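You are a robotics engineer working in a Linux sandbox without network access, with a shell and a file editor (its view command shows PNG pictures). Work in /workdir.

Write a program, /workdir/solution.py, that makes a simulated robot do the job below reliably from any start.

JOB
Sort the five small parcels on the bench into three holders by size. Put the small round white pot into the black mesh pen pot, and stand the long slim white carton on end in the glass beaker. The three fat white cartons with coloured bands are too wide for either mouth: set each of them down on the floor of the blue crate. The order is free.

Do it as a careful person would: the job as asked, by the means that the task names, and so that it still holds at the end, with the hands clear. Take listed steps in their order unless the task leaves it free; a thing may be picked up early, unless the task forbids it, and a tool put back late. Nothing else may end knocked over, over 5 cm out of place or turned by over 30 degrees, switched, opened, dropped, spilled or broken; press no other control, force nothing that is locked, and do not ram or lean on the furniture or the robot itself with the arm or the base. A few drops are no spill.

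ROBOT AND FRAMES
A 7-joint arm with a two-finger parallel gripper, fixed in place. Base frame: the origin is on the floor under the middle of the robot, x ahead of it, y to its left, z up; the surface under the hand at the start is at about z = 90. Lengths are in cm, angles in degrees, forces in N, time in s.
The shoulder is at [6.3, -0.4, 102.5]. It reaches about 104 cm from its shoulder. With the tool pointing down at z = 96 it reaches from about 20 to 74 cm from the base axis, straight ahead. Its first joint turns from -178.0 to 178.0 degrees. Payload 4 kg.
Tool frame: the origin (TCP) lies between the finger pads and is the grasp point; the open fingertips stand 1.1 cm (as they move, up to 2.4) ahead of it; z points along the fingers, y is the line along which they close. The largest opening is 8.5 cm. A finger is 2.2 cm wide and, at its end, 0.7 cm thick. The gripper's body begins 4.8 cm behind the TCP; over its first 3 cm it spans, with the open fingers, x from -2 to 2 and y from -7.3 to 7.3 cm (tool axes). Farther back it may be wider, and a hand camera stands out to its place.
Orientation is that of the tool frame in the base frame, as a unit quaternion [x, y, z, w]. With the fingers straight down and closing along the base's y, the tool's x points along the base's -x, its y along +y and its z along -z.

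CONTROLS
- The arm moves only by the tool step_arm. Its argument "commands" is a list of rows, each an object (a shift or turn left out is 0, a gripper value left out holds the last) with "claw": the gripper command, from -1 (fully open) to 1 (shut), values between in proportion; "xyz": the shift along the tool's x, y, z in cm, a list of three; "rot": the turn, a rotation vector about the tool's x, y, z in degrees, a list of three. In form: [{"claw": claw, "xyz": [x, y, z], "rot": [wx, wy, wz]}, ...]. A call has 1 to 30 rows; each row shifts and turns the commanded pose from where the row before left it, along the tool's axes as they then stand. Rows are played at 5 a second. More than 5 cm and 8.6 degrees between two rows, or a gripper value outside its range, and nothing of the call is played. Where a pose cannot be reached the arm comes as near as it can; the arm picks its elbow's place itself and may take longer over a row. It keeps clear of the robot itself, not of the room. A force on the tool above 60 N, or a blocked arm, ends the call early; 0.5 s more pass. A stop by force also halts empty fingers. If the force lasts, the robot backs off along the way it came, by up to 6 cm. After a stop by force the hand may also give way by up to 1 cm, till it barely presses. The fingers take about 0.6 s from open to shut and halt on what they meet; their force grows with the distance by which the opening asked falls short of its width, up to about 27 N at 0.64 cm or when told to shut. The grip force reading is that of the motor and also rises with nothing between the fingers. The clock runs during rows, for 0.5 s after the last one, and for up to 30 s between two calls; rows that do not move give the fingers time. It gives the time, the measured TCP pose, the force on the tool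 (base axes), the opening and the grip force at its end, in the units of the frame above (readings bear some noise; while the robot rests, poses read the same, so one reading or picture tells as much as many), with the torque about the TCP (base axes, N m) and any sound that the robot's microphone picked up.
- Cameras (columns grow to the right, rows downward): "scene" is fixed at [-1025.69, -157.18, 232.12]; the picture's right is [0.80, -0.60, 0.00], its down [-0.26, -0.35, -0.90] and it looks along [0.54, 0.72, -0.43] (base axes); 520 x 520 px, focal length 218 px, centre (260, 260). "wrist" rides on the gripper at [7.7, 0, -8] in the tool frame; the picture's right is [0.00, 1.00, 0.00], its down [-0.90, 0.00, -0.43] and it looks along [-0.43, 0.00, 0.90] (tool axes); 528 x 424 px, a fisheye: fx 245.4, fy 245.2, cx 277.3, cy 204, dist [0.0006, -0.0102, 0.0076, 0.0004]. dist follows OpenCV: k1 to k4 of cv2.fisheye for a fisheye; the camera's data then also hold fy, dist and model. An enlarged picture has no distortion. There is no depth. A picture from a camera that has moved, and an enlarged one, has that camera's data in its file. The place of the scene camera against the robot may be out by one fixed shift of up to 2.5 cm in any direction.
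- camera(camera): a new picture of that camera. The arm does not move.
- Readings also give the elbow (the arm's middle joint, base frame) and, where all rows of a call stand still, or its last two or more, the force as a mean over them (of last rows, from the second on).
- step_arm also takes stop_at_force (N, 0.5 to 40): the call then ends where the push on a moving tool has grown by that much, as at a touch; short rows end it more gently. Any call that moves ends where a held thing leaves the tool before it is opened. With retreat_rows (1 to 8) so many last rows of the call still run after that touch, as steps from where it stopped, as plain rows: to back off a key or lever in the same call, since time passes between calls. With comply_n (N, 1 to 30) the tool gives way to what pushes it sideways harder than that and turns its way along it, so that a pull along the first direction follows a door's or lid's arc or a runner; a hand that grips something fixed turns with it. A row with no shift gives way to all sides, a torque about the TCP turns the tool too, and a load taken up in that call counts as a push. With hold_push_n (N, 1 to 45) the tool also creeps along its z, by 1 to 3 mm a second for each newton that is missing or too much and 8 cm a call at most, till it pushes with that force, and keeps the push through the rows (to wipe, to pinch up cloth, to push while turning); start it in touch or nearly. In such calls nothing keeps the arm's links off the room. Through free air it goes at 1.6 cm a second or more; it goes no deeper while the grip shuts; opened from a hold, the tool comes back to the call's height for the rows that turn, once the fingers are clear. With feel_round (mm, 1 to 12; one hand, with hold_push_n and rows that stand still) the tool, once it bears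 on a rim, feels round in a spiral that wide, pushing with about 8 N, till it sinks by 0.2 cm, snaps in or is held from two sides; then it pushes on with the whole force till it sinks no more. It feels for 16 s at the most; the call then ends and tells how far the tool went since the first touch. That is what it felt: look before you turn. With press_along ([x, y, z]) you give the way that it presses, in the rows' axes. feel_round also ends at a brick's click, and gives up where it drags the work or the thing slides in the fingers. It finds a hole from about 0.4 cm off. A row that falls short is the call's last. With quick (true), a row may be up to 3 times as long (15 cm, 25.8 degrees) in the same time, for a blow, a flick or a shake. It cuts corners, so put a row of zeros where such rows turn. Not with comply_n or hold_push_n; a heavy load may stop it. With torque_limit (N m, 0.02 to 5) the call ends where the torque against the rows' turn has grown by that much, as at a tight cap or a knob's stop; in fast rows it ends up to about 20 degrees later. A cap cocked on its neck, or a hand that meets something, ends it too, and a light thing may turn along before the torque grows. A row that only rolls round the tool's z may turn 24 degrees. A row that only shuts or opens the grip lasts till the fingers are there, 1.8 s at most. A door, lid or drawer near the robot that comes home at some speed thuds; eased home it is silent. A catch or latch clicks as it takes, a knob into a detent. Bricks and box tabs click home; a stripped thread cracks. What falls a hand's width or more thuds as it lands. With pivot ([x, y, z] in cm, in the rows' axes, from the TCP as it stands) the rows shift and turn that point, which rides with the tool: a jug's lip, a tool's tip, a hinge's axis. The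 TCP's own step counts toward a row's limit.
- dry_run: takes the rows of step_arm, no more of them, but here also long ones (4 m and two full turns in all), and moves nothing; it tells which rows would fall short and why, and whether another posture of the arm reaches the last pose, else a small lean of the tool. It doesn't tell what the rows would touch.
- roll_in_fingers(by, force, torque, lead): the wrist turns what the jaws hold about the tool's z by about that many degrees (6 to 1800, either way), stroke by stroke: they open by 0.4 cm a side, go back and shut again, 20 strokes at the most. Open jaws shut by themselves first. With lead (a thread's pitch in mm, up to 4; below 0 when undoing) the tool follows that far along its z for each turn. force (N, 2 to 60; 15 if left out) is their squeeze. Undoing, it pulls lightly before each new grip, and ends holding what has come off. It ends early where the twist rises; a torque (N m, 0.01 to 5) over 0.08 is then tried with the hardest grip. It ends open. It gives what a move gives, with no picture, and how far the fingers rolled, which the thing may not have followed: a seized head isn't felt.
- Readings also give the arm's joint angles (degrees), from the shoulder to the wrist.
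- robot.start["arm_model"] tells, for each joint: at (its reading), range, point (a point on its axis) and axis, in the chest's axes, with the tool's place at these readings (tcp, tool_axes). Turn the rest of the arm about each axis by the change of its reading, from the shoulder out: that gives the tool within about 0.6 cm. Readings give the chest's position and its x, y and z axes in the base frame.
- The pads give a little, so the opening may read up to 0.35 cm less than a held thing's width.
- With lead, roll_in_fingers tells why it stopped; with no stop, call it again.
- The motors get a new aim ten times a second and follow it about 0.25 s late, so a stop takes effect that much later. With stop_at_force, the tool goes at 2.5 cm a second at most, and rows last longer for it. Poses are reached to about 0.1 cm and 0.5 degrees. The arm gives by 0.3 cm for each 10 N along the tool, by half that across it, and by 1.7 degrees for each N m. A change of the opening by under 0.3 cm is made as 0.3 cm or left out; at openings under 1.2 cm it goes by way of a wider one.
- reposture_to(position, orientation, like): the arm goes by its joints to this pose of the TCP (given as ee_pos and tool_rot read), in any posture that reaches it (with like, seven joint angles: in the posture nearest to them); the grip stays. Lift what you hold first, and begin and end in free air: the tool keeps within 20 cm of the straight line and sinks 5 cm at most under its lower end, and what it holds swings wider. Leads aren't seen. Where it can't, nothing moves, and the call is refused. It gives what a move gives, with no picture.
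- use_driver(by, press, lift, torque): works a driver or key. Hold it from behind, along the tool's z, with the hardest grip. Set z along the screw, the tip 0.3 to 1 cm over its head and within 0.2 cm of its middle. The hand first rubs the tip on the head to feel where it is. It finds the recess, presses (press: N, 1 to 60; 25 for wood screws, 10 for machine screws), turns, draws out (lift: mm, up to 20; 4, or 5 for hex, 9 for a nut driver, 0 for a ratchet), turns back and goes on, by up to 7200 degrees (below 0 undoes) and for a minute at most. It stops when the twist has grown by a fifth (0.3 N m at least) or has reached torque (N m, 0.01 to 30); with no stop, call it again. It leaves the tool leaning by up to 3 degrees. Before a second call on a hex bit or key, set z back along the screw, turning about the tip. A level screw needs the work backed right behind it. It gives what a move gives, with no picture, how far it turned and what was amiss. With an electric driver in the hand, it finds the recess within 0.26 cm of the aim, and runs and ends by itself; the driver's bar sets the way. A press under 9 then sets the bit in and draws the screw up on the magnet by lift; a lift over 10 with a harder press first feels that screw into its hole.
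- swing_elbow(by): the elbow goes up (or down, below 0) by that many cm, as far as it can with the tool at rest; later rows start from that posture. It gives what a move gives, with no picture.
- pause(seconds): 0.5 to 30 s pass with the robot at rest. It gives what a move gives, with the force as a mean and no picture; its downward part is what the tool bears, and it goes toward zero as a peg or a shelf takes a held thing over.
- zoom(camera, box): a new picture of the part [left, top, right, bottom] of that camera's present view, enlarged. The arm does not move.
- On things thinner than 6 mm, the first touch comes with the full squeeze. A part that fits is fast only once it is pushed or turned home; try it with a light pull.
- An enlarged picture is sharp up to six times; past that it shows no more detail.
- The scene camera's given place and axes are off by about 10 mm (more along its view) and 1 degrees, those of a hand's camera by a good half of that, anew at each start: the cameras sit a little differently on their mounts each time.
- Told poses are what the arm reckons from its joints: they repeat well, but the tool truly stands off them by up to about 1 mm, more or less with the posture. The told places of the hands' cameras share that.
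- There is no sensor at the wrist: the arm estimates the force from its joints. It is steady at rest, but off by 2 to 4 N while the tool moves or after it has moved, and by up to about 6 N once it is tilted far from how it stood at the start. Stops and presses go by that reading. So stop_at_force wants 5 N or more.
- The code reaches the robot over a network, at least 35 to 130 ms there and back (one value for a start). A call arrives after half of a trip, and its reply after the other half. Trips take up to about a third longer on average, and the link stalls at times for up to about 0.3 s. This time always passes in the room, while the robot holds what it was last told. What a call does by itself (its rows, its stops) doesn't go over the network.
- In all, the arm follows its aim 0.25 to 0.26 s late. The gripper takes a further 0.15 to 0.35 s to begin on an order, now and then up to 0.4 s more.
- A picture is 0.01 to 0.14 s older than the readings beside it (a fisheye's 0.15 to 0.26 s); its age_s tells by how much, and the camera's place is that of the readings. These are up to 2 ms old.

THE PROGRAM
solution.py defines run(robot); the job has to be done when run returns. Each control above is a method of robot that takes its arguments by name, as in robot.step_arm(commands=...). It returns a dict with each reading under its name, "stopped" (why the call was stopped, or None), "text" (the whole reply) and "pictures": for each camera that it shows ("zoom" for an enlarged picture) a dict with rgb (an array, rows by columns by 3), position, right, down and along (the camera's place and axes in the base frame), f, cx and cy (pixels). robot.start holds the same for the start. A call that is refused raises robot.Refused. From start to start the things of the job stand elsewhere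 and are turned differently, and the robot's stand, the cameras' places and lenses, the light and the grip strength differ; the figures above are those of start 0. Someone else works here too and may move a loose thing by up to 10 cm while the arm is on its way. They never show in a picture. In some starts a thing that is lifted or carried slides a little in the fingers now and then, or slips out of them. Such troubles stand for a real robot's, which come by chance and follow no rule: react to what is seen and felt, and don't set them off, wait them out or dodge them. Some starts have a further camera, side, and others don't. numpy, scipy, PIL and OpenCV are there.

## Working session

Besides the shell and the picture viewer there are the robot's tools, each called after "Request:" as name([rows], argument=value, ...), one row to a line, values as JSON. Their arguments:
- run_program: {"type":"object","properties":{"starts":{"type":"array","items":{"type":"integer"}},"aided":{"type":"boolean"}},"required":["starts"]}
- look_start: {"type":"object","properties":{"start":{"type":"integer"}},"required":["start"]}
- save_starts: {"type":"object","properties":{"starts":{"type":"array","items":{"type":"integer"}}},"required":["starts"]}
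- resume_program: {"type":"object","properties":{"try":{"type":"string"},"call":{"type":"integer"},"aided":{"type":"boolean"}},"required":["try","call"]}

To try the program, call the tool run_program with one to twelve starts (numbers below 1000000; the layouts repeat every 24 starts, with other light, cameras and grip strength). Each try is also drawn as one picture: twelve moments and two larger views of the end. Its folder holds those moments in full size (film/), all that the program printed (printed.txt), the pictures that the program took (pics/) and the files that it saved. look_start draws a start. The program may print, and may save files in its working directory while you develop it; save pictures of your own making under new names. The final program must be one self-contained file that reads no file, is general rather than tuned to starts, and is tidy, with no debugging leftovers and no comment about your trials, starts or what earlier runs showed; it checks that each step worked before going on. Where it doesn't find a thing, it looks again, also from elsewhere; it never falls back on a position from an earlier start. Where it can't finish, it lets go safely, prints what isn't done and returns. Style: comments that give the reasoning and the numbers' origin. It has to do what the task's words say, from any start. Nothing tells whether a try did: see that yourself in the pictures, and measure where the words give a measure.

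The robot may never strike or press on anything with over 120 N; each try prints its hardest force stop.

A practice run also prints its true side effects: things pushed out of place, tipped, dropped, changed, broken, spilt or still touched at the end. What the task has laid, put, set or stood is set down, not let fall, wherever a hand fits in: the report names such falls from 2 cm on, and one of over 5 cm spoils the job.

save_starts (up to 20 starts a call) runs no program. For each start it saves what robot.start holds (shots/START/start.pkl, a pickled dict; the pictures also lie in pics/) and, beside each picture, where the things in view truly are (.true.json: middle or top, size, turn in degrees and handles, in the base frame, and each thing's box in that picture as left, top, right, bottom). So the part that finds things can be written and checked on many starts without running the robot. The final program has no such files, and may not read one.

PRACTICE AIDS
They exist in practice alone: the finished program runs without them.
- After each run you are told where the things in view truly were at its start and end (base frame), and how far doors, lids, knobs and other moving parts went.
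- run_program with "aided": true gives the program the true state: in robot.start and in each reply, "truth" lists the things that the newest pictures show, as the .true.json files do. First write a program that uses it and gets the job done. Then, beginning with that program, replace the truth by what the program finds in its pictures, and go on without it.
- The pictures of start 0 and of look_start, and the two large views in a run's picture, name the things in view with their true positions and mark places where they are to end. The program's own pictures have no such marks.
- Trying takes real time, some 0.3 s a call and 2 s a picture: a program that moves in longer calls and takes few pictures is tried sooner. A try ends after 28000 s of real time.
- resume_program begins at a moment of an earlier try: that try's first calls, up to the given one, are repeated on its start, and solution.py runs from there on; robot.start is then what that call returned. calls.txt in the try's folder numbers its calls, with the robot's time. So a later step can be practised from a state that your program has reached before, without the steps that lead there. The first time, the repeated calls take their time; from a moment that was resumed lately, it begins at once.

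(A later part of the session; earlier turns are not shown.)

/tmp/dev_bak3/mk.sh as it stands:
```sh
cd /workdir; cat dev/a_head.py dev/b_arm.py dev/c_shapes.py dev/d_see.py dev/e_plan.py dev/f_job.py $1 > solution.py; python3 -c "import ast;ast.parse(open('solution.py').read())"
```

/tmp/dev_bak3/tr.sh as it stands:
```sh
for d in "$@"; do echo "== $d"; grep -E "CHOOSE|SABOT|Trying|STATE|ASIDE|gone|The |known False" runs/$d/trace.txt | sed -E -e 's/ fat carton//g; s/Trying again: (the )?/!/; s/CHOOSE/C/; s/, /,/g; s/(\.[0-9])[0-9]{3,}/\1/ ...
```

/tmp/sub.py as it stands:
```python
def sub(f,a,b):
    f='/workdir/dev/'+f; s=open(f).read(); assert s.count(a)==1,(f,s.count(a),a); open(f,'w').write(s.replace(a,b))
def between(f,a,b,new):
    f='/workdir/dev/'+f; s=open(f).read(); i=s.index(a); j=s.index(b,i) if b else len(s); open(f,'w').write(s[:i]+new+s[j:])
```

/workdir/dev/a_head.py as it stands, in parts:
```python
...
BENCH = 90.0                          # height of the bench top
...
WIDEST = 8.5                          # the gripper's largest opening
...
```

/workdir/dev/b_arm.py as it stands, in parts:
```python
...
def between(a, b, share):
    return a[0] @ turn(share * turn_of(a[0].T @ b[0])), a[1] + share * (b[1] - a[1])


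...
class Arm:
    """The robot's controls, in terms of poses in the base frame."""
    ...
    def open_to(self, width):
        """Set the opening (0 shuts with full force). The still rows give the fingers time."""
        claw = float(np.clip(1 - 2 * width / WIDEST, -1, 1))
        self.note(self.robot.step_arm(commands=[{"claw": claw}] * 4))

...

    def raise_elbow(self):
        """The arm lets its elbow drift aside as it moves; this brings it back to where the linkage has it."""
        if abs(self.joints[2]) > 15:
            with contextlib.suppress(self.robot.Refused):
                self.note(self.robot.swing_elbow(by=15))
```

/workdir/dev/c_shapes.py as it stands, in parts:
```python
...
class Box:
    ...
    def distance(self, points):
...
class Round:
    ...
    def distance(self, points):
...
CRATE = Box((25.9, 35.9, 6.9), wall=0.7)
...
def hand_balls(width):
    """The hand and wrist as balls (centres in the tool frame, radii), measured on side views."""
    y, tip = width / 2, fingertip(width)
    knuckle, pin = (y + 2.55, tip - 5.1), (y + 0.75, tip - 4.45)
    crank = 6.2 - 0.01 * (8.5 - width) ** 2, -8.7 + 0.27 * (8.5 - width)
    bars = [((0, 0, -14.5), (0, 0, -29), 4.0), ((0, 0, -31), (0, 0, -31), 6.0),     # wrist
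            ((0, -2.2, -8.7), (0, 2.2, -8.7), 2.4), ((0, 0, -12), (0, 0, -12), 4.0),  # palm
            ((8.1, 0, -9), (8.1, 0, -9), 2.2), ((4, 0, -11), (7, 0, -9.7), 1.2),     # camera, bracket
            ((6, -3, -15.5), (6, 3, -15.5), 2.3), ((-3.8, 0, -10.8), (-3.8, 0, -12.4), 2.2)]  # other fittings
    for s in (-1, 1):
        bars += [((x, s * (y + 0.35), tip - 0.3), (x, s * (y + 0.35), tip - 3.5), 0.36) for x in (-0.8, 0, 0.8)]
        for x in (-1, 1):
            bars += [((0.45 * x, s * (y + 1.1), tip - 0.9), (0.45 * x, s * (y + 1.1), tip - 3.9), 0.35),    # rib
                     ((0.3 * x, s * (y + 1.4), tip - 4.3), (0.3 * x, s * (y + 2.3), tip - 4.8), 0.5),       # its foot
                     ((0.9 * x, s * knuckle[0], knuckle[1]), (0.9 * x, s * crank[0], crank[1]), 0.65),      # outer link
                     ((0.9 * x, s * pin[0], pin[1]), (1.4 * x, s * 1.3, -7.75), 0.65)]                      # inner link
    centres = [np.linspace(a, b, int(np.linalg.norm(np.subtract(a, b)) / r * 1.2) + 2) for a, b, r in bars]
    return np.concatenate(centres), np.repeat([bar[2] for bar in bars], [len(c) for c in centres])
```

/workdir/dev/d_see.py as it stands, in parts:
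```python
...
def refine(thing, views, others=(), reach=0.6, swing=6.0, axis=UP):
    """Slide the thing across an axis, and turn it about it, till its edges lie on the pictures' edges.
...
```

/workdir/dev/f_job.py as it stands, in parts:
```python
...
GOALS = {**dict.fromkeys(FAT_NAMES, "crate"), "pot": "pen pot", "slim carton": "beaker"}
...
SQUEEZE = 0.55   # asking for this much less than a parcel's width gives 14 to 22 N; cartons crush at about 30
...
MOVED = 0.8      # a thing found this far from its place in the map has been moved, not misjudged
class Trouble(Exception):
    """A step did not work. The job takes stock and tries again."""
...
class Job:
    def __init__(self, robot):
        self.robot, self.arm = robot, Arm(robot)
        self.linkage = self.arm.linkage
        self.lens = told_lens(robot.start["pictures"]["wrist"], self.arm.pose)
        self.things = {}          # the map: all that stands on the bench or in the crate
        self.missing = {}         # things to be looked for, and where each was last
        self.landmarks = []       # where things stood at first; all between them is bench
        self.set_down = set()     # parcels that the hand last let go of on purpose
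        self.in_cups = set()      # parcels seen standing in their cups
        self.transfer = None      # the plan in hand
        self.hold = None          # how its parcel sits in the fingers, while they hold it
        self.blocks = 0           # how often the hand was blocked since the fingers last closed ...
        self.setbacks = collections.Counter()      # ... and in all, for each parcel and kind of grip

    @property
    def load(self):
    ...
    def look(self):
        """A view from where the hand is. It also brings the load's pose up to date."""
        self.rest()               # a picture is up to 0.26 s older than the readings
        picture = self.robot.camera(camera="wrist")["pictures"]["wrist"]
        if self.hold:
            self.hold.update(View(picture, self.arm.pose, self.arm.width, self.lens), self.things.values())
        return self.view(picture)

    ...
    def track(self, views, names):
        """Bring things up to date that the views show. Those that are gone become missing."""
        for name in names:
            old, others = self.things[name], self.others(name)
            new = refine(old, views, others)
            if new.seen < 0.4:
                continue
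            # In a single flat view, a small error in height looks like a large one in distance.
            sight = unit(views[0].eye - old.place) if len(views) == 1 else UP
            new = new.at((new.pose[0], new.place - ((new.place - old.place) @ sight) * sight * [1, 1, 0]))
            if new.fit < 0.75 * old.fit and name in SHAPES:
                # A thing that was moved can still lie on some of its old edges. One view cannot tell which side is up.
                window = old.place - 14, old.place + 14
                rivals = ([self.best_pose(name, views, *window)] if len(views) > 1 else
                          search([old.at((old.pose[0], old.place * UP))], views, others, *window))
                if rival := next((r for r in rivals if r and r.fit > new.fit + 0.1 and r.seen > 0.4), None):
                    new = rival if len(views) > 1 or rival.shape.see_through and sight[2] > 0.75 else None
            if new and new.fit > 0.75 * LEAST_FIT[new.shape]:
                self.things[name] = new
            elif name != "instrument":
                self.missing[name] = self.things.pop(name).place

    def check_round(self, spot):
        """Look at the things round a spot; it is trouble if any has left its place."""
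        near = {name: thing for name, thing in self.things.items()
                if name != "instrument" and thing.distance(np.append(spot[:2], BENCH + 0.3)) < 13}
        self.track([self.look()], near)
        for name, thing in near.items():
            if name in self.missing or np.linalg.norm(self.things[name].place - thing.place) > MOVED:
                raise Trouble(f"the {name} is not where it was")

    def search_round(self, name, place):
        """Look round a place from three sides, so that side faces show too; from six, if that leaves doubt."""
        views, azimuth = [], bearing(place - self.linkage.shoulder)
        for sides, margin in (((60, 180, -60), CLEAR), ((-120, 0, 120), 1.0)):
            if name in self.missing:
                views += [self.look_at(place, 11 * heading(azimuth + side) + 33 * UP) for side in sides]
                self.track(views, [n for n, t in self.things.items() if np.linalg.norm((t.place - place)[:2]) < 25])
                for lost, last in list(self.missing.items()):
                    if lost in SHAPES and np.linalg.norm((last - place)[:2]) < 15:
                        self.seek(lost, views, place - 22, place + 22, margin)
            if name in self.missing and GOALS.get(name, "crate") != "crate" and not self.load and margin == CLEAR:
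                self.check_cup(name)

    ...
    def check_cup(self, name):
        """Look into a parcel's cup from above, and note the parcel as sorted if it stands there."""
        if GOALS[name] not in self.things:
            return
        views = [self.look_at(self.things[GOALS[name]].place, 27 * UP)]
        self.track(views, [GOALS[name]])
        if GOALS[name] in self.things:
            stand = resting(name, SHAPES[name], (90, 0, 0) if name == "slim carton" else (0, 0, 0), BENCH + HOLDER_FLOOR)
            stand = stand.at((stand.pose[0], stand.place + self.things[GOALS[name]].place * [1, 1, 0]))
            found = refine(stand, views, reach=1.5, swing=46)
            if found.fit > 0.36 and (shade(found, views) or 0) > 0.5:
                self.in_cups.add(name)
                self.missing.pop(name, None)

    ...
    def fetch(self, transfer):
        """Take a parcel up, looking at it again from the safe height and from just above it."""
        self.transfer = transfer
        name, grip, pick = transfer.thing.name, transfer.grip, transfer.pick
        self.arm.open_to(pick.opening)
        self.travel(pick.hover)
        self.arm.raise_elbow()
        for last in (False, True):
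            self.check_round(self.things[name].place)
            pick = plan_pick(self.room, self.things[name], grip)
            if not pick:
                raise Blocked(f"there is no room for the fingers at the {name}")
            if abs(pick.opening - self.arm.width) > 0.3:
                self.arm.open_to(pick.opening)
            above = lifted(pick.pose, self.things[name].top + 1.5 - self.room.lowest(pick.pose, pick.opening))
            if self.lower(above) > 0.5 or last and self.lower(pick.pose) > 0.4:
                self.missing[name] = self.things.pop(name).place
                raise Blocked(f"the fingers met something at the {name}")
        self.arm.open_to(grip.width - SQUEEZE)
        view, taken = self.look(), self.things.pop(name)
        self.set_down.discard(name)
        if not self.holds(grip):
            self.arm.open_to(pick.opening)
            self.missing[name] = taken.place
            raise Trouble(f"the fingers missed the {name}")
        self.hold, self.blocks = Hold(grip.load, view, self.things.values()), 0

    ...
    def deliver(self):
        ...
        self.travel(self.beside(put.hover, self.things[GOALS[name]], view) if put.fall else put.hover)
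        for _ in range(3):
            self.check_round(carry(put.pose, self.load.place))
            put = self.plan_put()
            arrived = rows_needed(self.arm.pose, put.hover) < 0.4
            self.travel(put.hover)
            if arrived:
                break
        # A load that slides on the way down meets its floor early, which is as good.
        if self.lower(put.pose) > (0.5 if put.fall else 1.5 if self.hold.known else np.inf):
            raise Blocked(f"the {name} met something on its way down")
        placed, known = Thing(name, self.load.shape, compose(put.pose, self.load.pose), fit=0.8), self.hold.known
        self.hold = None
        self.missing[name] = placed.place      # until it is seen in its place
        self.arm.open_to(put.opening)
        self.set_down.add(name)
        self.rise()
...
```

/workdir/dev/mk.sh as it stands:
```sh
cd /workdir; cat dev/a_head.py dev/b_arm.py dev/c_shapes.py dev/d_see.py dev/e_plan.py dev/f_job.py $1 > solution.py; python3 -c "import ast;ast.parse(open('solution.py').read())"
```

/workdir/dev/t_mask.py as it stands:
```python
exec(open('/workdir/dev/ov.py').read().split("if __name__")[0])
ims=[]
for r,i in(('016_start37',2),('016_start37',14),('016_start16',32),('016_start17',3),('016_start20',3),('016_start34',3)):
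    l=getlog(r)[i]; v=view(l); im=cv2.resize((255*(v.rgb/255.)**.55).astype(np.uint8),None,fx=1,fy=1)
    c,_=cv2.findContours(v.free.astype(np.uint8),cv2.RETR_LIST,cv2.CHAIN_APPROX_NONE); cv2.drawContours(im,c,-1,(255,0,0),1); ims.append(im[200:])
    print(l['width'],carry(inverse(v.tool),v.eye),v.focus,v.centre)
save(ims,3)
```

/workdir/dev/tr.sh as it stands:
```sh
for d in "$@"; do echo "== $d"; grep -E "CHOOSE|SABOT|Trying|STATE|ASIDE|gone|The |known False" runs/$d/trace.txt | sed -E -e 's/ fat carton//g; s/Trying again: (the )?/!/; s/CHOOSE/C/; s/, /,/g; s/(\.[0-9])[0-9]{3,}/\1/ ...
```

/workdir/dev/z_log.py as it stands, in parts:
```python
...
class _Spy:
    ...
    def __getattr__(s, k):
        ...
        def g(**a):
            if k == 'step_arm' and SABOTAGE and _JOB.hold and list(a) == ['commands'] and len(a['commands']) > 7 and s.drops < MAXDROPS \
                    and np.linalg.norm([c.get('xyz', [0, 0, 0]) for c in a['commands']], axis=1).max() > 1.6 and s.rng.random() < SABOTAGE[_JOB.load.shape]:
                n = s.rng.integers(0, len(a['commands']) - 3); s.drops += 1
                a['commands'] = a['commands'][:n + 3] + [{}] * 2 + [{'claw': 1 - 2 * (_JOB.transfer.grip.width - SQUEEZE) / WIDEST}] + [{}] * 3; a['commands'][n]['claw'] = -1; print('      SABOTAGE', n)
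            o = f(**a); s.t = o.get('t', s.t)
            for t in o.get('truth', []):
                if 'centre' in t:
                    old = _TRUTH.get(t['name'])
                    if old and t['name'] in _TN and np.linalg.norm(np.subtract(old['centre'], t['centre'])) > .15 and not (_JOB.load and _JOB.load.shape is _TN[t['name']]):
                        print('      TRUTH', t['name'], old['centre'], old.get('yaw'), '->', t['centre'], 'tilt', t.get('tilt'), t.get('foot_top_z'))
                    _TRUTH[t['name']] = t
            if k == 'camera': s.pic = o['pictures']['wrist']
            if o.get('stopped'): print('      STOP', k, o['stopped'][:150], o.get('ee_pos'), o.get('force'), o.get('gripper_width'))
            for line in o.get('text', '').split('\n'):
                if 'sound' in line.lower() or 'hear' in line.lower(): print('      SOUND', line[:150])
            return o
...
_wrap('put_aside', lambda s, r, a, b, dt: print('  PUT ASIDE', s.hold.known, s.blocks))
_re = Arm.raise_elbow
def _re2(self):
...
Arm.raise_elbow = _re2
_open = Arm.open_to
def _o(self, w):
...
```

View /tmp/o.png

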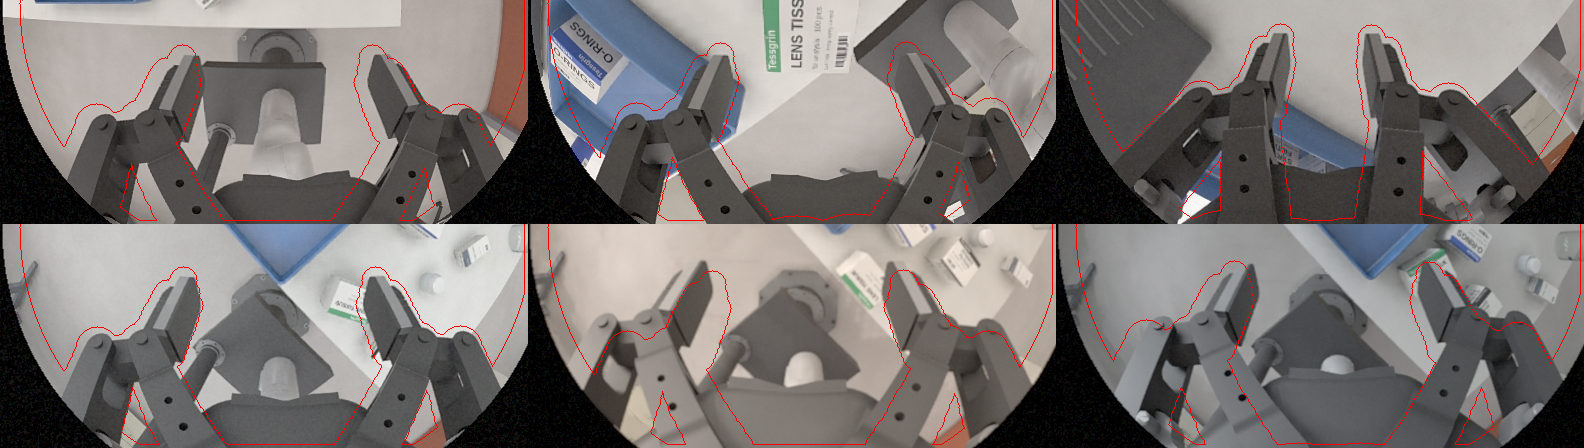

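```bash
cd /workdir && export OMP_NUM_THREADS=1 OPENBLAS_NUM_THREADS=1; python3 - <<'E'
exec(open('/tmp/sub.py').read())
sub('c_shapes.py','''    for s in (-1, 1):
        bars += [((x, s * (y + 0.35)''','''    for s in (-1, 1):
        bars += [((1.2 * s, -1.6, -6), (1.2 * s, 1.6, -6), 0.9)]                                            # palm's face
        bars += [((x, s * (y + 0.35)''')
sub('f_job.py','''            new = refine(old, views, others)
            if new.seen''','''            # The crate's rim has two edges 0.7 apart, which one view could take for each other.
            new = refine(old, views, others, *((0.15, 1) if old.shape is CRATE and len(views) == 1 else ()))
            if new.seen''')
between('f_job.py','    def check_round(self','    def search_round(','''    def check_round(self, spot):
        """Look at the things round a spot; it is trouble if any has left its place.

        A thing that has had to be found anew twice in one step is only hard to see from here, and is taken on trust.
        """
        near = {name: thing for name, thing in self.things.items() if name != "instrument" and self.alarms[name] < 2
                and thing.distance(np.append(spot[:2], BENCH + 0.3)) < 13}
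        self.track([self.look()], near)
        for name, thing in near.items():
            if name in self.missing or np.linalg.norm(self.things[name].place - thing.place) > MOVED:
                self.alarms[name] += 1
                raise Trouble(f"the {name} is not where it was")

''')
sub('f_job.py','''        self.setbacks = collections.Counter()      # ... and in all, for each parcel and kind of grip
''','''        self.setbacks = collections.Counter()      # ... and in all, for each parcel and kind of grip
        self.alarms = collections.Counter()        # how often each thing seemed moved since the hand last went down
''')
sub('f_job.py','''        self.arm.open_to(grip.width - SQUEEZE)
''','''        self.alarms.clear()
        self.arm.open_to(grip.width - SQUEEZE)
''')
sub('f_job.py','''        # A load that slides on the way down meets''','''        self.alarms.clear()
        # A load that slides on the way down meets''')
sub('f_job.py','''        if GOALS[name] not in self.things:
            return
        views''','''        if GOALS[name] not in self.things:
            return
        self.arm.open_to(WIDEST)
        views''')
sub('f_job.py','''        self.arm.raise_elbow()
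''','')
between('b_arm.py','''
    def raise_elbow''',None,'')
between('z_log.py','_re = Arm.raise_elbow','_open = Arm.open_to','')
E
python3 dev/t_mask.py >/dev/null; grep -h "elbow" runs/01[3-6]*/trace.txt | head -20 | cut -c1-150; tail -5 dev/b_arm.py
```

```text
  elbow [ 10.   6. -25. 103.   2.  72. -26.] -> [ 10.   6. -25. 102.   3.  72. -26.] [ 0.02  0.04 -0.01]
  elbow [-13.  33. -22.  74.  19.  40. -13.] -> [-4. 31. -6. 75.  5. 39. -3.] [0.1  0.03 0.08]
  elbow [  0.  50. -16.  31.  12. 100.  83.] -> [  0.  50. -16.  31.  12. 100.  83.] [0.   0.   0.08]
  elbow [  51.   50.   40.   58.   18.   98. -108.] -> [  51.   49.   38.   58.   19.   98. -109.] [-0.05  0.03  0.04]
  elbow [  4.  10. -16.  98.   3.  73. -19.] -> [  4.  10. -16.  98.   3.  73. -19.] [0.09 0.01 0.08]
  elbow [  1.  24. -42.  84.  16.  78.  56.] -> [  7.  22. -32.  84.  12.  77.  60.] [ 0.    0.06 -0.06]
  elbow [  5.  10. -34.  99.   6.  72.  60.] -> [  5.  10. -34.  99.   6.  73.  60.] [ 0.04  0.04 -0.02]
  elbow [ 26.  26.  24.  76. -11.  80. -60.] -> [ 26.  26.  24.  76. -10.  80. -60.] [ 0.03 -0.04  0.04]
  elbow [-60.  33.  29.  82. -29. 113. -16.] -> [-66.  32.  18.  82. -26. 110. -21.] [-0.01  0.02  0.01]
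  elbow [ 10.   5. -28. 104.   2.  72. -10.] -> [ 10.   5. -28. 103.   2.  72. -10.] [0.   0.03 0.01]
  elbow [ 12.  30. -35.  74.  16.  81.  11.] -> [ 17.  28. -25.  74.  12.  80.  15.] [-0.01  0.04  0.02]
  elbow [ 12.   3. -21. 107. -10.  65.  63.] -> [ 12.   2. -20. 107. -10.  65.  63.] [ 0.02 -0.05  0.01]
  elbow [-10.  17. -31.  96. -16.  63.  80.] -> [-10.  17. -31.  95. -16.  64.  80.] [0.02 0.04 0.  ]
  elbow [ -5.  10. -20.  98.   4.  73.  67.] -> [ -5.  10. -20.  98.   4.  73.  66.] [-0.02  0.03 -0.05]
  elbow [  2.  32. -48.  75.  23.  83.  42.] -> [ 11.  28. -30.  75.  14.  80.  51.] [ 0.01 -0.01  0.04]
  elbow [ 19.  11. -25.  98.   5.  73.  45.] -> [ 19.  11. -25.  98.   5.  73.  45.] [ 0.02 -0.03  0.04]
  elbow [-19.  52. -32.  50. -20.  87.  95.] -> [-12.  49. -11.  50. -36.  91. 103.] [0.03 0.01 0.  ]
  elbow [ -5.  16. -34.  92.   9.  74.  64.] -> [20. 13. -0. 93. -0. 74. 74.] [ 0.04  0.02 -0.02]
  elbow [ 16.  26.  38.  97. -66.  68. -74.] -> [  9.  24.  28.  97. -63.  64. -75.] [0.01 0.   0.01]
  elbow [-25.  33. -22.  77. -25.  88. 115.] -> [-17.  32.  -7.  77. -32.  90. 120.] [-0.01 -0.02  0.03]
            self.note(self.robot.reposture_to(position=pose[1].tolist(), like=like.tolist(),
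                                              orientation=Rotation.from_matrix(pose[0]).as_quat().tolist()))
        except self.robot.Refused:
            return False
        return True
```

View /tmp/o.png

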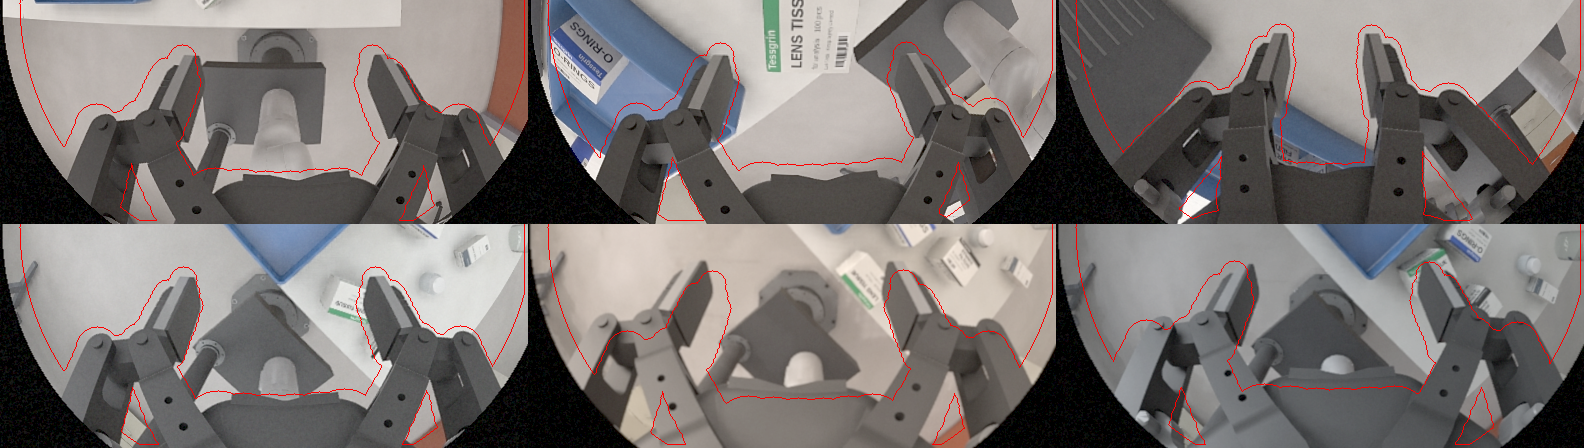

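```bash
cd /workdir && python3 - <<'E'
exec(open('/tmp/sub.py').read())
sub('z_log.py',"n = s.rng.integers(0, len(a['commands']) - 3)","n = s.rng.integers(0, min(20, len(a['commands']) - 3))")
E
sh dev/mk.sh dev/z_log.py && python3 -m pyflakes solution.py 2>&1 | head
```

```text
python3.13: No module named pyflakes
```

Request:
run_program(starts=[36,38,39,43,45,46,47,61], aided=true)

```text
start 36: the program ran to its end; ended at 850 s after 560 calls; force stops 0; side effects: none; picture: runs/017_start36/film.png
truly, at the start (base frame, cm): weighing pot middle [76.4, -0.3, 92.6], turned -17.0 degrees; pen pot middle [88.0, 1.6, 94.9], turned -154.0 degrees; tube cap box middle [68.9, 4.7, 92.0], turned -179.0 degrees; beaker middle [74.4, -11.7, 95.5], turned 42.0 degrees; sealing ring box middle [58.8, 20.6, 94.2], turned -28.0 degrees; incoming sample crate top [52.0, 45.0, 90.5], turned 0.0 degrees; lens tissue box middle [34.3, 18.3, 94.2], turned 9.0 degrees; syringe filter box middle [35.7, -3.8, 94.2], turned -28.0 degrees
truly, at the end (base frame, cm): weighing pot middle [88.1, 1.4, 93.0], turned -16.0 degrees; pen pot middle [88.0, 1.5, 94.9], turned -154.0 degrees; tube cap box middle [75.5, -11.8, 95.4], turned -90.0 degrees; beaker middle [74.4, -11.7, 95.5], turned 42.0 degrees; sealing ring box middle [57.9, 44.7, 94.7], turned 90.0 degrees; incoming sample crate top [52.0, 45.0, 90.5], turned 0.0 degrees; lens tissue box middle [46.9, 56.0, 94.7], turned -1.0 degrees; syringe filter box middle [46.4, 34.1, 94.7], turned 1.0 degrees
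truly, parts that move: third bench unit top drawer slides from 0 (shut) to 380 (open) mm: 0 at the start, 0 to 0 on the way, 0 at the end
All five parcels are sorted.

start 38: the program ran to its end; ended at 815 s after 472 calls; force stops 0; side effects: none; picture: runs/017_start38/film.png
truly, at the start (base frame, cm): weighing pot middle [65.9, 4.8, 92.6], turned -86.0 degrees; pen pot middle [84.1, 7.3, 94.9], turned -2.0 degrees; tube cap box middle [58.3, -0.2, 92.0], turned 17.0 degrees; beaker middle [85.7, -13.6, 95.5], turned -103.0 degrees; sealing ring box middle [49.4, 24.3, 94.2], turned 159.0 degrees; incoming sample crate top [48.0, 48.7, 90.5], turned 0.0 degrees; lens tissue box middle [37.9, 21.2, 94.2], turned 161.0 degrees; syringe filter box middle [34.3, -14.3, 94.2], turned -63.0 degrees
truly, at the end (base frame, cm): weighing pot middle [84.4, 7.4, 93.0], turned -71.0 degrees; pen pot middle [84.1, 7.3, 94.9], turned -2.0 degrees; tube cap box middle [86.0, -13.7, 95.4], turned 80.0 degrees; beaker middle [85.7, -13.6, 95.5], turned -103.0 degrees; sealing ring box middle [51.4, 40.4, 94.7], turned 175.0 degrees; incoming sample crate top [45.9, 49.0, 90.5], turned -5.0 degrees; lens tissue box middle [40.9, 60.3, 94.7], turned 85.0 degrees; syringe filter box middle [40.0, 49.4, 94.7], turned 84.0 degrees
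All five parcels are sorted.

start 39: the program ran to its end; ended at 758 s after 478 calls; force stops 0; side effects: none; picture: runs/017_start39/film.png
truly, at the start (base frame, cm): weighing pot middle [57.3, -7.3, 92.6], turned 88.0 degrees; pen pot middle [65.6, 23.6, 94.9], turned -166.0 degrees; tube cap box middle [43.4, -0.6, 92.0], turned -92.0 degrees; beaker middle [46.7, -9.8, 95.5], turned 168.0 degrees; sealing ring box middle [53.9, 20.1, 94.2], turned -39.0 degrees; incoming sample crate top [42.7, 50.0, 90.5], turned 0.0 degrees; lens tissue box middle [39.6, 23.2, 94.2], turned -141.0 degrees; syringe filter box middle [47.1, 7.8, 94.2], turned -10.0 degrees
truly, at the end (base frame, cm): weighing pot middle [66.3, 25.8, 93.0], turned 174.0 degrees; pen pot middle [66.5, 25.3, 94.9], turned -172.0 degrees; tube cap box middle [46.8, -9.8, 95.4], turned 150.0 degrees; beaker middle [46.7, -9.8, 95.5], turned 168.0 degrees; sealing ring box middle [37.0, 39.0, 94.7], turned 91.0 degrees; incoming sample crate top [42.7, 50.0, 90.5], turned 0.0 degrees; lens tissue box middle [37.1, 50.1, 94.7], turned 90.0 degrees; syringe filter box middle [48.7, 39.0, 94.7], turned 1.0 degrees
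All five parcels are sorted.

start 43: the program ran to its end; ended at 333 s after 204 calls; force stops 0; side effects: none; picture: runs/017_start43/film.png
truly, at the start (base frame, cm): weighing pot middle [41.1, 2.9, 92.6], turned 13.0 degrees; pen pot middle [65.6, 1.2, 94.9], turned -6.0 degrees; tube cap box middle [41.4, -8.3, 92.0], turned 156.0 degrees; beaker middle [84.9, 2.6, 95.5], turned -59.0 degrees; sealing ring box middle [53.7, 17.2, 94.2], turned -97.0 degrees; incoming sample crate top [38.0, 49.7, 90.5], turned 0.0 degrees; lens tissue box middle [40.7, 11.5, 94.2], turned 2.0 degrees; syringe filter box middle [44.4, 21.7, 94.2], turned 100.0 degrees
truly, at the end (base frame, cm): weighing pot middle [65.7, 1.2, 93.0], turned 9.0 degrees; pen pot middle [65.6, 1.2, 94.9], turned -6.0 degrees; tube cap box middle [85.8, 2.9, 95.4], turned 95.0 degrees; beaker middle [84.9, 2.6, 95.5], turned -59.0 degrees; sealing ring box middle [43.7, 38.9, 94.7], turned 89.0 degrees; incoming sample crate top [38.0, 49.7, 90.5], turned 0.0 degrees; lens tissue box middle [32.4, 39.0, 94.7], turned 91.0 degrees; syringe filter box middle [32.3, 49.8, 94.7], turned 91.0 degrees
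All five parcels are sorted.

start 45: the program ran to its end; ended at 535 s after 340 calls; force stops 0; side effects: none; picture: runs/017_start45/film.png
truly, at the start (base frame, cm): weighing pot middle [55.3, -5.4, 92.6], turned -27.0 degrees; pen pot middle [83.5, 10.7, 94.9], turned -129.0 degrees; tube cap box middle [39.8, 0.3, 92.0], turned 128.0 degrees; beaker middle [83.4, -3.2, 95.5], turned -48.0 degrees; lab stand middle [-1024.3, 19.2, 115.0], turned -31.0 degrees; sealing ring box middle [49.9, 15.0, 94.2], turned -120.0 degrees; incoming sample crate top [46.6, 40.0, 90.5], turned 0.0 degrees; lens tissue box middle [32.1, 11.4, 94.2], turned -103.0 degrees; syringe filter box middle [45.3, -12.6, 94.2], turned 100.0 degrees
truly, at the end (base frame, cm): weighing pot middle [83.6, 10.7, 93.0], turned 172.0 degrees; pen pot middle [83.5, 10.7, 94.9], turned -131.0 degrees; tube cap box middle [83.5, -3.6, 95.4], turned 89.0 degrees; beaker middle [83.4, -3.2, 95.5], turned -48.0 degrees; lab stand middle [-1024.3, 19.2, 115.0], turned -31.0 degrees; sealing ring box middle [52.6, 29.1, 94.7], turned 90.0 degrees; incoming sample crate top [46.6, 40.0, 90.5], turned 0.0 degrees; lens tissue box middle [40.9, 50.8, 94.7], turned -90.0 degrees; syringe filter box middle [52.6, 40.2, 94.7], turned -89.0 degrees
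All five parcels are sorted.

start 46: the program ran to its end; ended at 545 s after 350 calls; force stops 0; side effects: none; picture: runs/017_start46/film.png
truly, at the start (base frame, cm): weighing pot middle [60.4, 15.9, 92.6], turned 169.0 degrees; pen pot middle [87.5, 6.0, 94.9], turned -117.0 degrees; tube cap box middle [45.5, -14.3, 92.0], turned -5.0 degrees; beaker middle [61.5, -17.4, 95.5], turned 74.0 degrees; sealing ring box middle [52.7, 26.2, 94.2], turned -177.0 degrees; incoming sample crate top [48.0, 54.1, 90.5], turned 0.0 degrees; lens tissue box middle [33.1, 19.3, 94.2], turned -3.0 degrees; syringe filter box middle [37.2, 9.5, 94.2], turned 113.0 degrees
truly, at the end (base frame, cm): weighing pot middle [87.8, 6.1, 93.0], turned 154.0 degrees; pen pot middle [87.5, 6.1, 94.9], turned -117.0 degrees; tube cap box middle [61.6, -17.4, 95.4], turned 70.0 degrees; beaker middle [61.5, -17.4, 95.5], turned 74.0 degrees; sealing ring box middle [42.4, 43.6, 94.7], turned -91.0 degrees; incoming sample crate top [48.0, 54.1, 90.5], turned 0.0 degrees; lens tissue box middle [42.2, 54.2, 94.7], turned -180.0 degrees; syringe filter box middle [53.9, 43.2, 94.7], turned 180.0 degrees
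All five parcels are sorted.

start 47: the program ran to its end; ended at 396 s after 257 calls; force stops 0; side effects: none; picture: runs/017_start47/film.png
truly, at the start (base frame, cm): weighing pot middle [90.5, 16.1, 92.6], turned -134.0 degrees; pen pot middle [73.7, 21.0, 94.9], turned 150.0 degrees; tube cap box middle [58.2, -7.3, 92.0], turned -152.0 degrees; beaker middle [85.2, -10.4, 95.5], turned -109.0 degrees; sealing ring box middle [55.1, 27.7, 94.2], turned -113.0 degrees; incoming sample crate top [53.0, 60.5, 90.5], turned 0.0 degrees; lens tissue box middle [44.5, 27.4, 94.2], turned -151.0 degrees; syringe filter box middle [38.5, 15.7, 94.2], turned 133.0 degrees
truly, at the end (base frame, cm): weighing pot middle [74.6, 20.7, 93.0], turned -99.0 degrees; pen pot middle [73.7, 20.8, 94.9], turned 151.0 degrees; tube cap box middle [86.1, -10.7, 95.4], turned 82.0 degrees; beaker middle [85.2, -10.4, 95.5], turned -109.0 degrees; sealing ring box middle [47.3, 60.3, 94.7], turned -90.0 degrees; lens tissue box middle [47.3, 49.7, 94.7], turned -91.0 degrees; syringe filter box middle [58.9, 49.5, 94.7], turned 135.0 degrees
All five parcels are sorted.

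start 61: the program ran to its end; ended at 321 s after 201 calls; force stops 0; side effects: none; picture: runs/017_start61/film.png
truly, at the start (base frame, cm): weighing pot middle [70.4, 8.1, 92.6], turned 41.0 degrees; pen pot middle [85.9, -2.0, 94.9], turned 85.0 degrees; tube cap box middle [55.3, 5.5, 92.0], turned 180.0 degrees; beaker middle [60.6, -6.3, 95.5], turned -16.0 degrees; sealing ring box middle [53.6, 16.9, 94.2], turned 178.0 degrees; incoming sample crate top [48.0, 44.5, 90.5], turned 0.0 degrees; lens tissue box middle [39.0, 11.5, 94.2], turned -49.0 degrees; syringe filter box middle [45.1, -8.0, 94.2], turned -100.0 degrees
truly, at the end (base frame, cm): weighing pot middle [86.4, -1.9, 93.0], turned 45.0 degrees; pen pot middle [85.9, -2.1, 94.9], turned 85.0 degrees; tube cap box middle [61.2, -5.7, 95.4], turned -5.0 degrees; beaker middle [60.7, -6.3, 95.5], turned -16.0 degrees; sealing ring box middle [54.0, 33.7, 94.7], turned 180.0 degrees; lens tissue box middle [42.2, 44.5, 94.7], turned 90.0 degrees; syringe filter box middle [42.2, 33.7, 94.7], turned 0.0 degrees
All five parcels are sorted.
```

```bash
cd /workdir && sh dev/tr.sh 017_start36 017_start38 017_start39 017_start45 017_start46 017_start47 | cut -c1-420; grep -h "TRUTH incoming\|TRUTH pen\|TRUTH beaker" runs/017*/trace.txt | cut -c1-150
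```

```text
== 017_start36
C 0.5s ('third',[0,0,0,3.6,6,4.2],2.1,8.4,'holder')|!third slipped out.|STATE 11s []
C 0.1s ('third',[0,0,0,3.6,6,4.2],1.7,8.4,'holder')|gone third|!third is not where it was.|STATE 9s []
C 0.1s ('second',[0,0,0,3.6,6,4.2],1.7,8.4,'holder')|SABOTAGE 3|!second slipped out.|STATE 10s [('lens',[41.1,18.8,93],90)]
C 0.2s ('third',[0,0,0,3.6,6,4.2],2,8.4,'holder')|SABOTAGE 1|!third slipped out.|STATE 10s [('lens',[41.1,18.8,93],90)]
C 0.2s ('first',[0,0,0,3.6,6,4.2],2.7,8.4,'holder')|STATE MISMATCH third [59.81 22.25 94.25] 180 0.76 [59.9,22.3,94.2] 0|!first slipped out.|STATE 11s [('lens',[41.1,18.8,93],90)]
C 0.0s ('first',[0,0,0,3.6,6,4.2],0.8,8.4,'holder')|STATE MISMATCH third [59.86 22.25 94.25] 180 0.65 [59.9,22.3,94.2] 0
C 0.2s ('second',[45,0,-0,3,8,4.2],7.5,8.5,'holder')|STATE MISMATCH third [59.86 22.25 94.25] 180 0.65 [59.9,22.3,94.2] 0|SABOTAGE 8|!second slipped out.|STATE 11s [('lens',[57.6,36.4,94.5],90)]
C 0.1s ('second',[0,0,0,3.6,6,4],2.4,8.4,'bench')|STATE MISMATCH third [59.85 22.28 94.25] 180 0.7 [59.9,22.2,94.2] 0
C 0.0s ('second',[45,180,-1,3,6,4.2],6.4,8.4,'holder')|STATE MISMATCH third [59.86 22.12 94.25] 180 0.38 [59.9,22.2,94.2] 0|!second slipped out.|STATE 21s [('lens',[52.9,5.9,94],90)]
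C 0.1s ('second',[45,180,-1,3,6,4.2],6.4,8.4,'holder')|STATE MISMATCH third [59.84 22.23 94.25] 180 0.73 [59.9,22.2,94.2] 0|PUT ASIDE True 0
C 0.1s ('second',[45,180,-1,3,6,4.2],6.4,8.4,'holder')|STATE MISMATCH third [59.84 22.23 94.25] 180 0.73 [59.9,22.2,94.2] 0
C 1.4s ('pot',[35,0,0.5,0.7,3.5,2.6],9.9,5.9,'holder')|STATE MISMATCH third [59.84 22.23 94.25] 180 0.73 [59.9,22.2,94.2] 0
C 0.2s ('third',[0,0,1.5,3.6,6,4.2],3.4,7,'bench')|STATE MISMATCH third [59.84 22.23 94.25] 180 0.73 [59.9,22.2,94.2] 0
C 0.1s ('third',[55,180,-1.2,3,6,4],4.3,8.4,'bench')|STATE MISMATCH third [52.95 11.94 94.25] 180 0.63 [53,12,94.2] 0
C 0.1s ('third',[45,0,-1,3,6,4.2],5.7,8.4,'holder')|SABOTAGE 9|!third slipped out.|STATE 9s [('seal',[57,36.6,93.5],90)]
C 0.2s ('third',[0,0,1.5,3.6,8,3],9.3,8.5,'bench')|SABOTAGE 9|!third slipped out.|STATE 8s [('seal',[54.6,13.4,93],90)]
C 0.0s ('third',[45,0,-0,3,8,4.2],9.1,8.5,'holder')
C 0.5s ('slim carton',[0,0,0,2.6,4,2],1.6,6.4,'bench')|!slim carton slipped out.|STATE 9s []
C 0.4s ('slim carton',[45,0,0.5,1.6,4,5],8.5,6.4,'holder')
C 0.0s None
C 0.0s None|
== 017_start38
C 0.4s ('third',[0,0,0,3.6,6,4.2],2,8.4,'holder')
C 0.1s ('second',[0,0,0,3.6,6,4.2],1.9,8.4,'holder')|SABOTAGE 2|!second slipped out.|STATE 10s []
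C 0.1s ('first',[0,0,0,3.6,6,4.2],3.5,8.4,'holder')|STATE MISMATCH second [41.56 23.44 94.25] 180 0.85 [41.6,23.4,94.2] 0
C 0.1s ('second',[45,180,-1.3,3,6,4],4.9,8.4,'bench')|STATE MISMATCH second [41.56 23.44 94.25] 180 0.85 [41.6,23.4,94.2] 0
C 0.1s ('second',[45,0,-1,3,6,4.2],6.2,8.4,'holder')|SABOTAGE 10|!second slipped out.|STATE 13s [('lens',[64.2,31.1,99.6],94)]
C 0.3s ('DRAG','second',array([-5.  ,-8.66, 0.  ]))|STATE 28s [('lens',[64.2,31,99.5],91)]
C 0.3s ('DRAG','second',array([-5.  ,-8.66, 0.  ]))|STATE 14s [('lens',[63.7,27.9,93],90)]
C 0.0s ('first',[55,180,-1.2,3,6,4],5.7,7.7,'bench')|STATE MISMATCH crate [46.65 49.   93.45] 0 0.44 [45.8,49,93.5] 0|STATE MISMATCH third [42.18 48.58 94.75] 0 0.93 [40.1,49.3,94.7] 0|STATE MISMATCH first [50.38 37.48 94.75] 180 0.84 [50.4,37.4,94.7] 0
C 0.3s ('first',[45,0,-1,3,6,4.2],6,8.4,'holder')|STATE MISMATCH third [42.18 48.58 94.75] 0 0.93 [40.1,49.3,94.7] 0|SABOTAGE 12|!first slipped out.|STATE 12s [('lens',[63.7,27.9,93],90),('syri',[47.6,38.1,94.7],180)]
C 0.1s ('first',[0,0,0,3.6,6,4.2],0.9,8.4,'holder')
C 0.1s ('third',[55,180,-1.2,3,6,4],5.2,8.4,'bench')|SABOTAGE 2|!third slipped out.|STATE 12s [('lens',[63.7,27.9,93],90),('syri',[42.1,42.3,93.5],90)]
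C 0.4s ('third',[0,0,0,3.6,6,4.2],2.4,7,'holder')
C 1.5s ('DRAG','first',array([ 0.,10., 0.]))|STATE 11s [('lens',[63.7,27.9,93],90),('syri',[42.2,52,93.5],90)]
C 0.1s ('first',[55,180,-0,3,8,4.2],6.4,8.5,'holder')
C 0.2s ('second',[45,0,-0,3,8,4.2],7.8,8.5,'holder')|!arm was stopped on its way.
C 0.2s ('second',[45,180,-0,3,8,4.2],8,8.5,'holder')
C 1.1s ('pot',[30,0,0.5,0.7,3.5,2.6],9.7,5.9,'holder')
C 0.3s ('slim carton',[45,0,0.5,1.6,4,5],8.3,6.4,'holder')
C 0.0s None
C 0.0s None|
== 017_start39
C 0.2s ('first',[0,0,0,3.6,6,4.2],2,8.4,'holder')|gone first|!first is not where it was.|STATE 9s []
C 0.1s ('first',[0,0,0,3.6,6,4.2],2.4,8.4,'holder')|SABOTAGE 5|!first slipped out.|STATE 10s [('lens',[44.9,43.5,94.5],90)]
C 0.0s ('first',[0,0,0,3.6,6,4],1.9,8.4,'bench')|SABOTAGE 7|!first slipped out.|STATE 12s []
C 0.1s ('second',[0,0,0,3.6,6,4.2],2.3,8.4,'holder')
C 0.1s ('third',[0,0,0,3.6,6,4.2],2.1,8.4,'holder')|!third slipped out.|STATE 10s [('seal',[44.1,42.1,94.5],90)]
C 0.1s ('third',[0,0,0,3.6,6,4],1.9,8.4,'bench')|!third slipped out.|STATE 10s []
C 0.1s ('third',[0,0,0,3.6,6,4.2],2,8.4,'holder')|SABOTAGE 2|!third slipped out.|STATE 10s []
C 0.1s ('third',[0,0,0,3.6,6,4.2],1.4,8.4,'holder')
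C 0.0s ('first',[0,0,0,3.6,6,4.2],2.2,8.4,'holder')
C 3.2s ('pot',[5,0,0.1,1.2,3.5,2.6],7,5.9,'holder')|!pot slipped out.|STATE 11s [('weig',[44.9,20.1,92.4],90)]
C 0.2s ('pot',[55,180,0.5,0.4,3.5,2.6],14.3,5.9,'holder')|!pot slipped out.|STATE 10s [('weig',[45.5,22.9,92.6],180)]
C 0.4s ('pot',[45,0,0,2.38,4.8,2.4],4.8,7.2,'bench')|!pot slipped out.|STATE 9s [('weig',[76,8.7,92.4],90)]
C 0.9s ('pot',[12,0,0.3,2.9,5.3,2.4],2,7.6,'bench')
C 1.8s ('pot',[25,180,0.4,0.8,3.5,2.6],10.7,5.2,'holder')|!there is no room for the fingers at the pot.
C 1.4s ('pot',[30,180,0.5,0.7,3.5,2.6],11.1,5.9,'holder')
C 0.7s ('slim carton',[12,0,0.3,2.4,4,2],2.8,5,'bench')|SABOTAGE 12|!slim carton slipped out.|STATE 8s []
C 0.3s ('slim carton',[40,180,0.5,1.6,4,5],8.2,6.4,'holder')
C 0.0s None
C 0.0s None|
== 017_start45
C 0.4s ('first',[0,0,0,3.6,6,4.2],2.6,8.4,'holder')|SABOTAGE 1|!first slipped out.|STATE 9s [('seal',[42.5,10.5,94],90)]
C 0.1s ('third',[0,0,0,3.6,6,4.2],3.4,7,'holder')|SABOTAGE 9|!third slipped out.|STATE 10s [('seal',[42.5,10.5,94],90)]
C 0.0s ('third',[0,0,0,3.6,6,4.2],1,7.7,'holder')
C 0.1s ('second',[0,0,0,3.6,6,4.2],2.9,8.4,'holder')|SABOTAGE 3|!second slipped out.|STATE 11s [('seal',[42.5,10.5,94],90),('syri',[45.5,-3.1,93],90)]
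C 0.0s ('first',[55,180,-1,3,6,4.2],5.6,8.4,'holder')
C 1.7s ('pot',[25,0,0.4,0.8,3.5,2.6],9.7,5.9,'holder')|SABOTAGE 2|!pot slipped out.|STATE 10s [('weig',[54,-6.5,92.6],180),('syri',[45.5,-3.1,93],90)]
C 0.5s ('pot',[45,0,0,2.38,4.8,2.4],4.1,7.2,'bench')|gone pot|STATE 10s [('weig',[64.2,-6.2,92.4],90),('syri',[45.5,-3.1,93],90)]
C 0.5s ('pot',[50,0,0.5,0.5,3.5,2.6],13,5.9,'holder')
C 2.3s ('DRAG','second',array([ 1.75,-3.03, 0.  ]))|STATE 10s [('syri',[47.3,-6,93],90)]
C 0.2s ('second',[45,0,-0,3,8,4.2],8.4,8.5,'holder')
C 0.2s ('slim carton',[45,0,0.5,1.6,4,5],8.8,6.4,'holder')
C 0.0s None
C 0.0s None|
== 017_start46
C 0.2s ('third',[0,0,0,3.6,6,4.2],1.7,8.4,'holder')
C 0.3s ('first',[12,0,0.4,3.4,6,4.2],3.1,8.4,'holder')|SABOTAGE 11|!first slipped out.|STATE 11s []
C 0.3s ('first',[0,0,1.5,3.6,6,4.2],6.6,7,'holder')
C 0.2s ('second',[12,0,0.4,3.4,6,4.2],3.5,8.4,'holder')|SABOTAGE 5|!second slipped out.|STATE 10s []
C 0.1s ('second',[12,0,0.4,3.4,6,4.2],2.3,8.4,'holder')|SABOTAGE 3|!second slipped out.|STATE 10s [('syri',[51.7,28.4,93],90)]
C 0.1s ('second',[45,0,-0,3,8,4.2],7,8.5,'holder')|!second slipped out.|STATE 11s []
C 0.1s ('second',[12,0,0.4,3.4,6,4.2],1.4,8.4,'holder')
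C 1.2s ('pot',[35,0,0.5,0.7,3.5,2.6],10.7,5.9,'holder')
C 0.5s ('slim carton',[45,0,0.5,1.6,4,5],7.9,6.4,'holder')|SABOTAGE 5|!slim carton slipped out.|STATE 9s [('tube',[48.6,-4,92],90)]
C 0.5s ('slim carton',[45,0,0.5,1.6,4,5],8.2,6.4,'holder')|!slim carton slipped out.|STATE 29s [('tube',[46.4,-3.4,95],90)]
C 1.0s ('slim carton',[0,0,0,1.6,4,5],6,6.4,'holder')
C 0.0s None
C 0.0s None|
== 017_start47
C 0.9s ('second',[12,0,0.4,3.4,6,4.2],2.3,8.4,'holder')
C 0.2s ('third',[24,0,0.7,3.2,6,4.2],3.6,8.4,'holder')
C 0.3s ('first',[24,0,0.7,3.2,6,4.2],4.8,8.4,'holder')|SABOTAGE 6|!first slipped out.|STATE 9s []
C 0.2s ('first',[24,0,0.7,3.2,6,4.2],3.8,8.4,'holder')|SABOTAGE 5|!first slipped out.|STATE 12s []
C 0.3s ('first',[24,0,0.7,3.2,8,4.2],9,8.5,'holder')
C 0.8s ('pot',[35,0,0.5,0.7,3.5,2.6],10.1,5.9,'holder')|SABOTAGE 4|!pot slipped out.|STATE 10s []
C 1.8s ('pot',[15,0,0.2,1,3.5,2.6],7.1,5.9,'holder')
C 0.3s ('slim carton',[45,0,0.5,1.6,4,5],8.5,6.4,'holder')
C 0.0s None
C 0.0s None|
      TRUTH incoming sample crate [47.9, 48.7, 93.5] -90.0 -> [45.8, 49.0, 93.5] tilt 0 [90.0, 97.0]
      TRUTH pen pot [65.6, 23.6, 94.9] -166.0 -> [66.5, 25.3, 94.9] tilt 0 [90.0, 99.8]
      TRUTH pen pot [73.7, 21.0, 94.9] 150.0 -> [73.7, 20.8, 94.9] tilt 0 [90.0, 99.8]
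```

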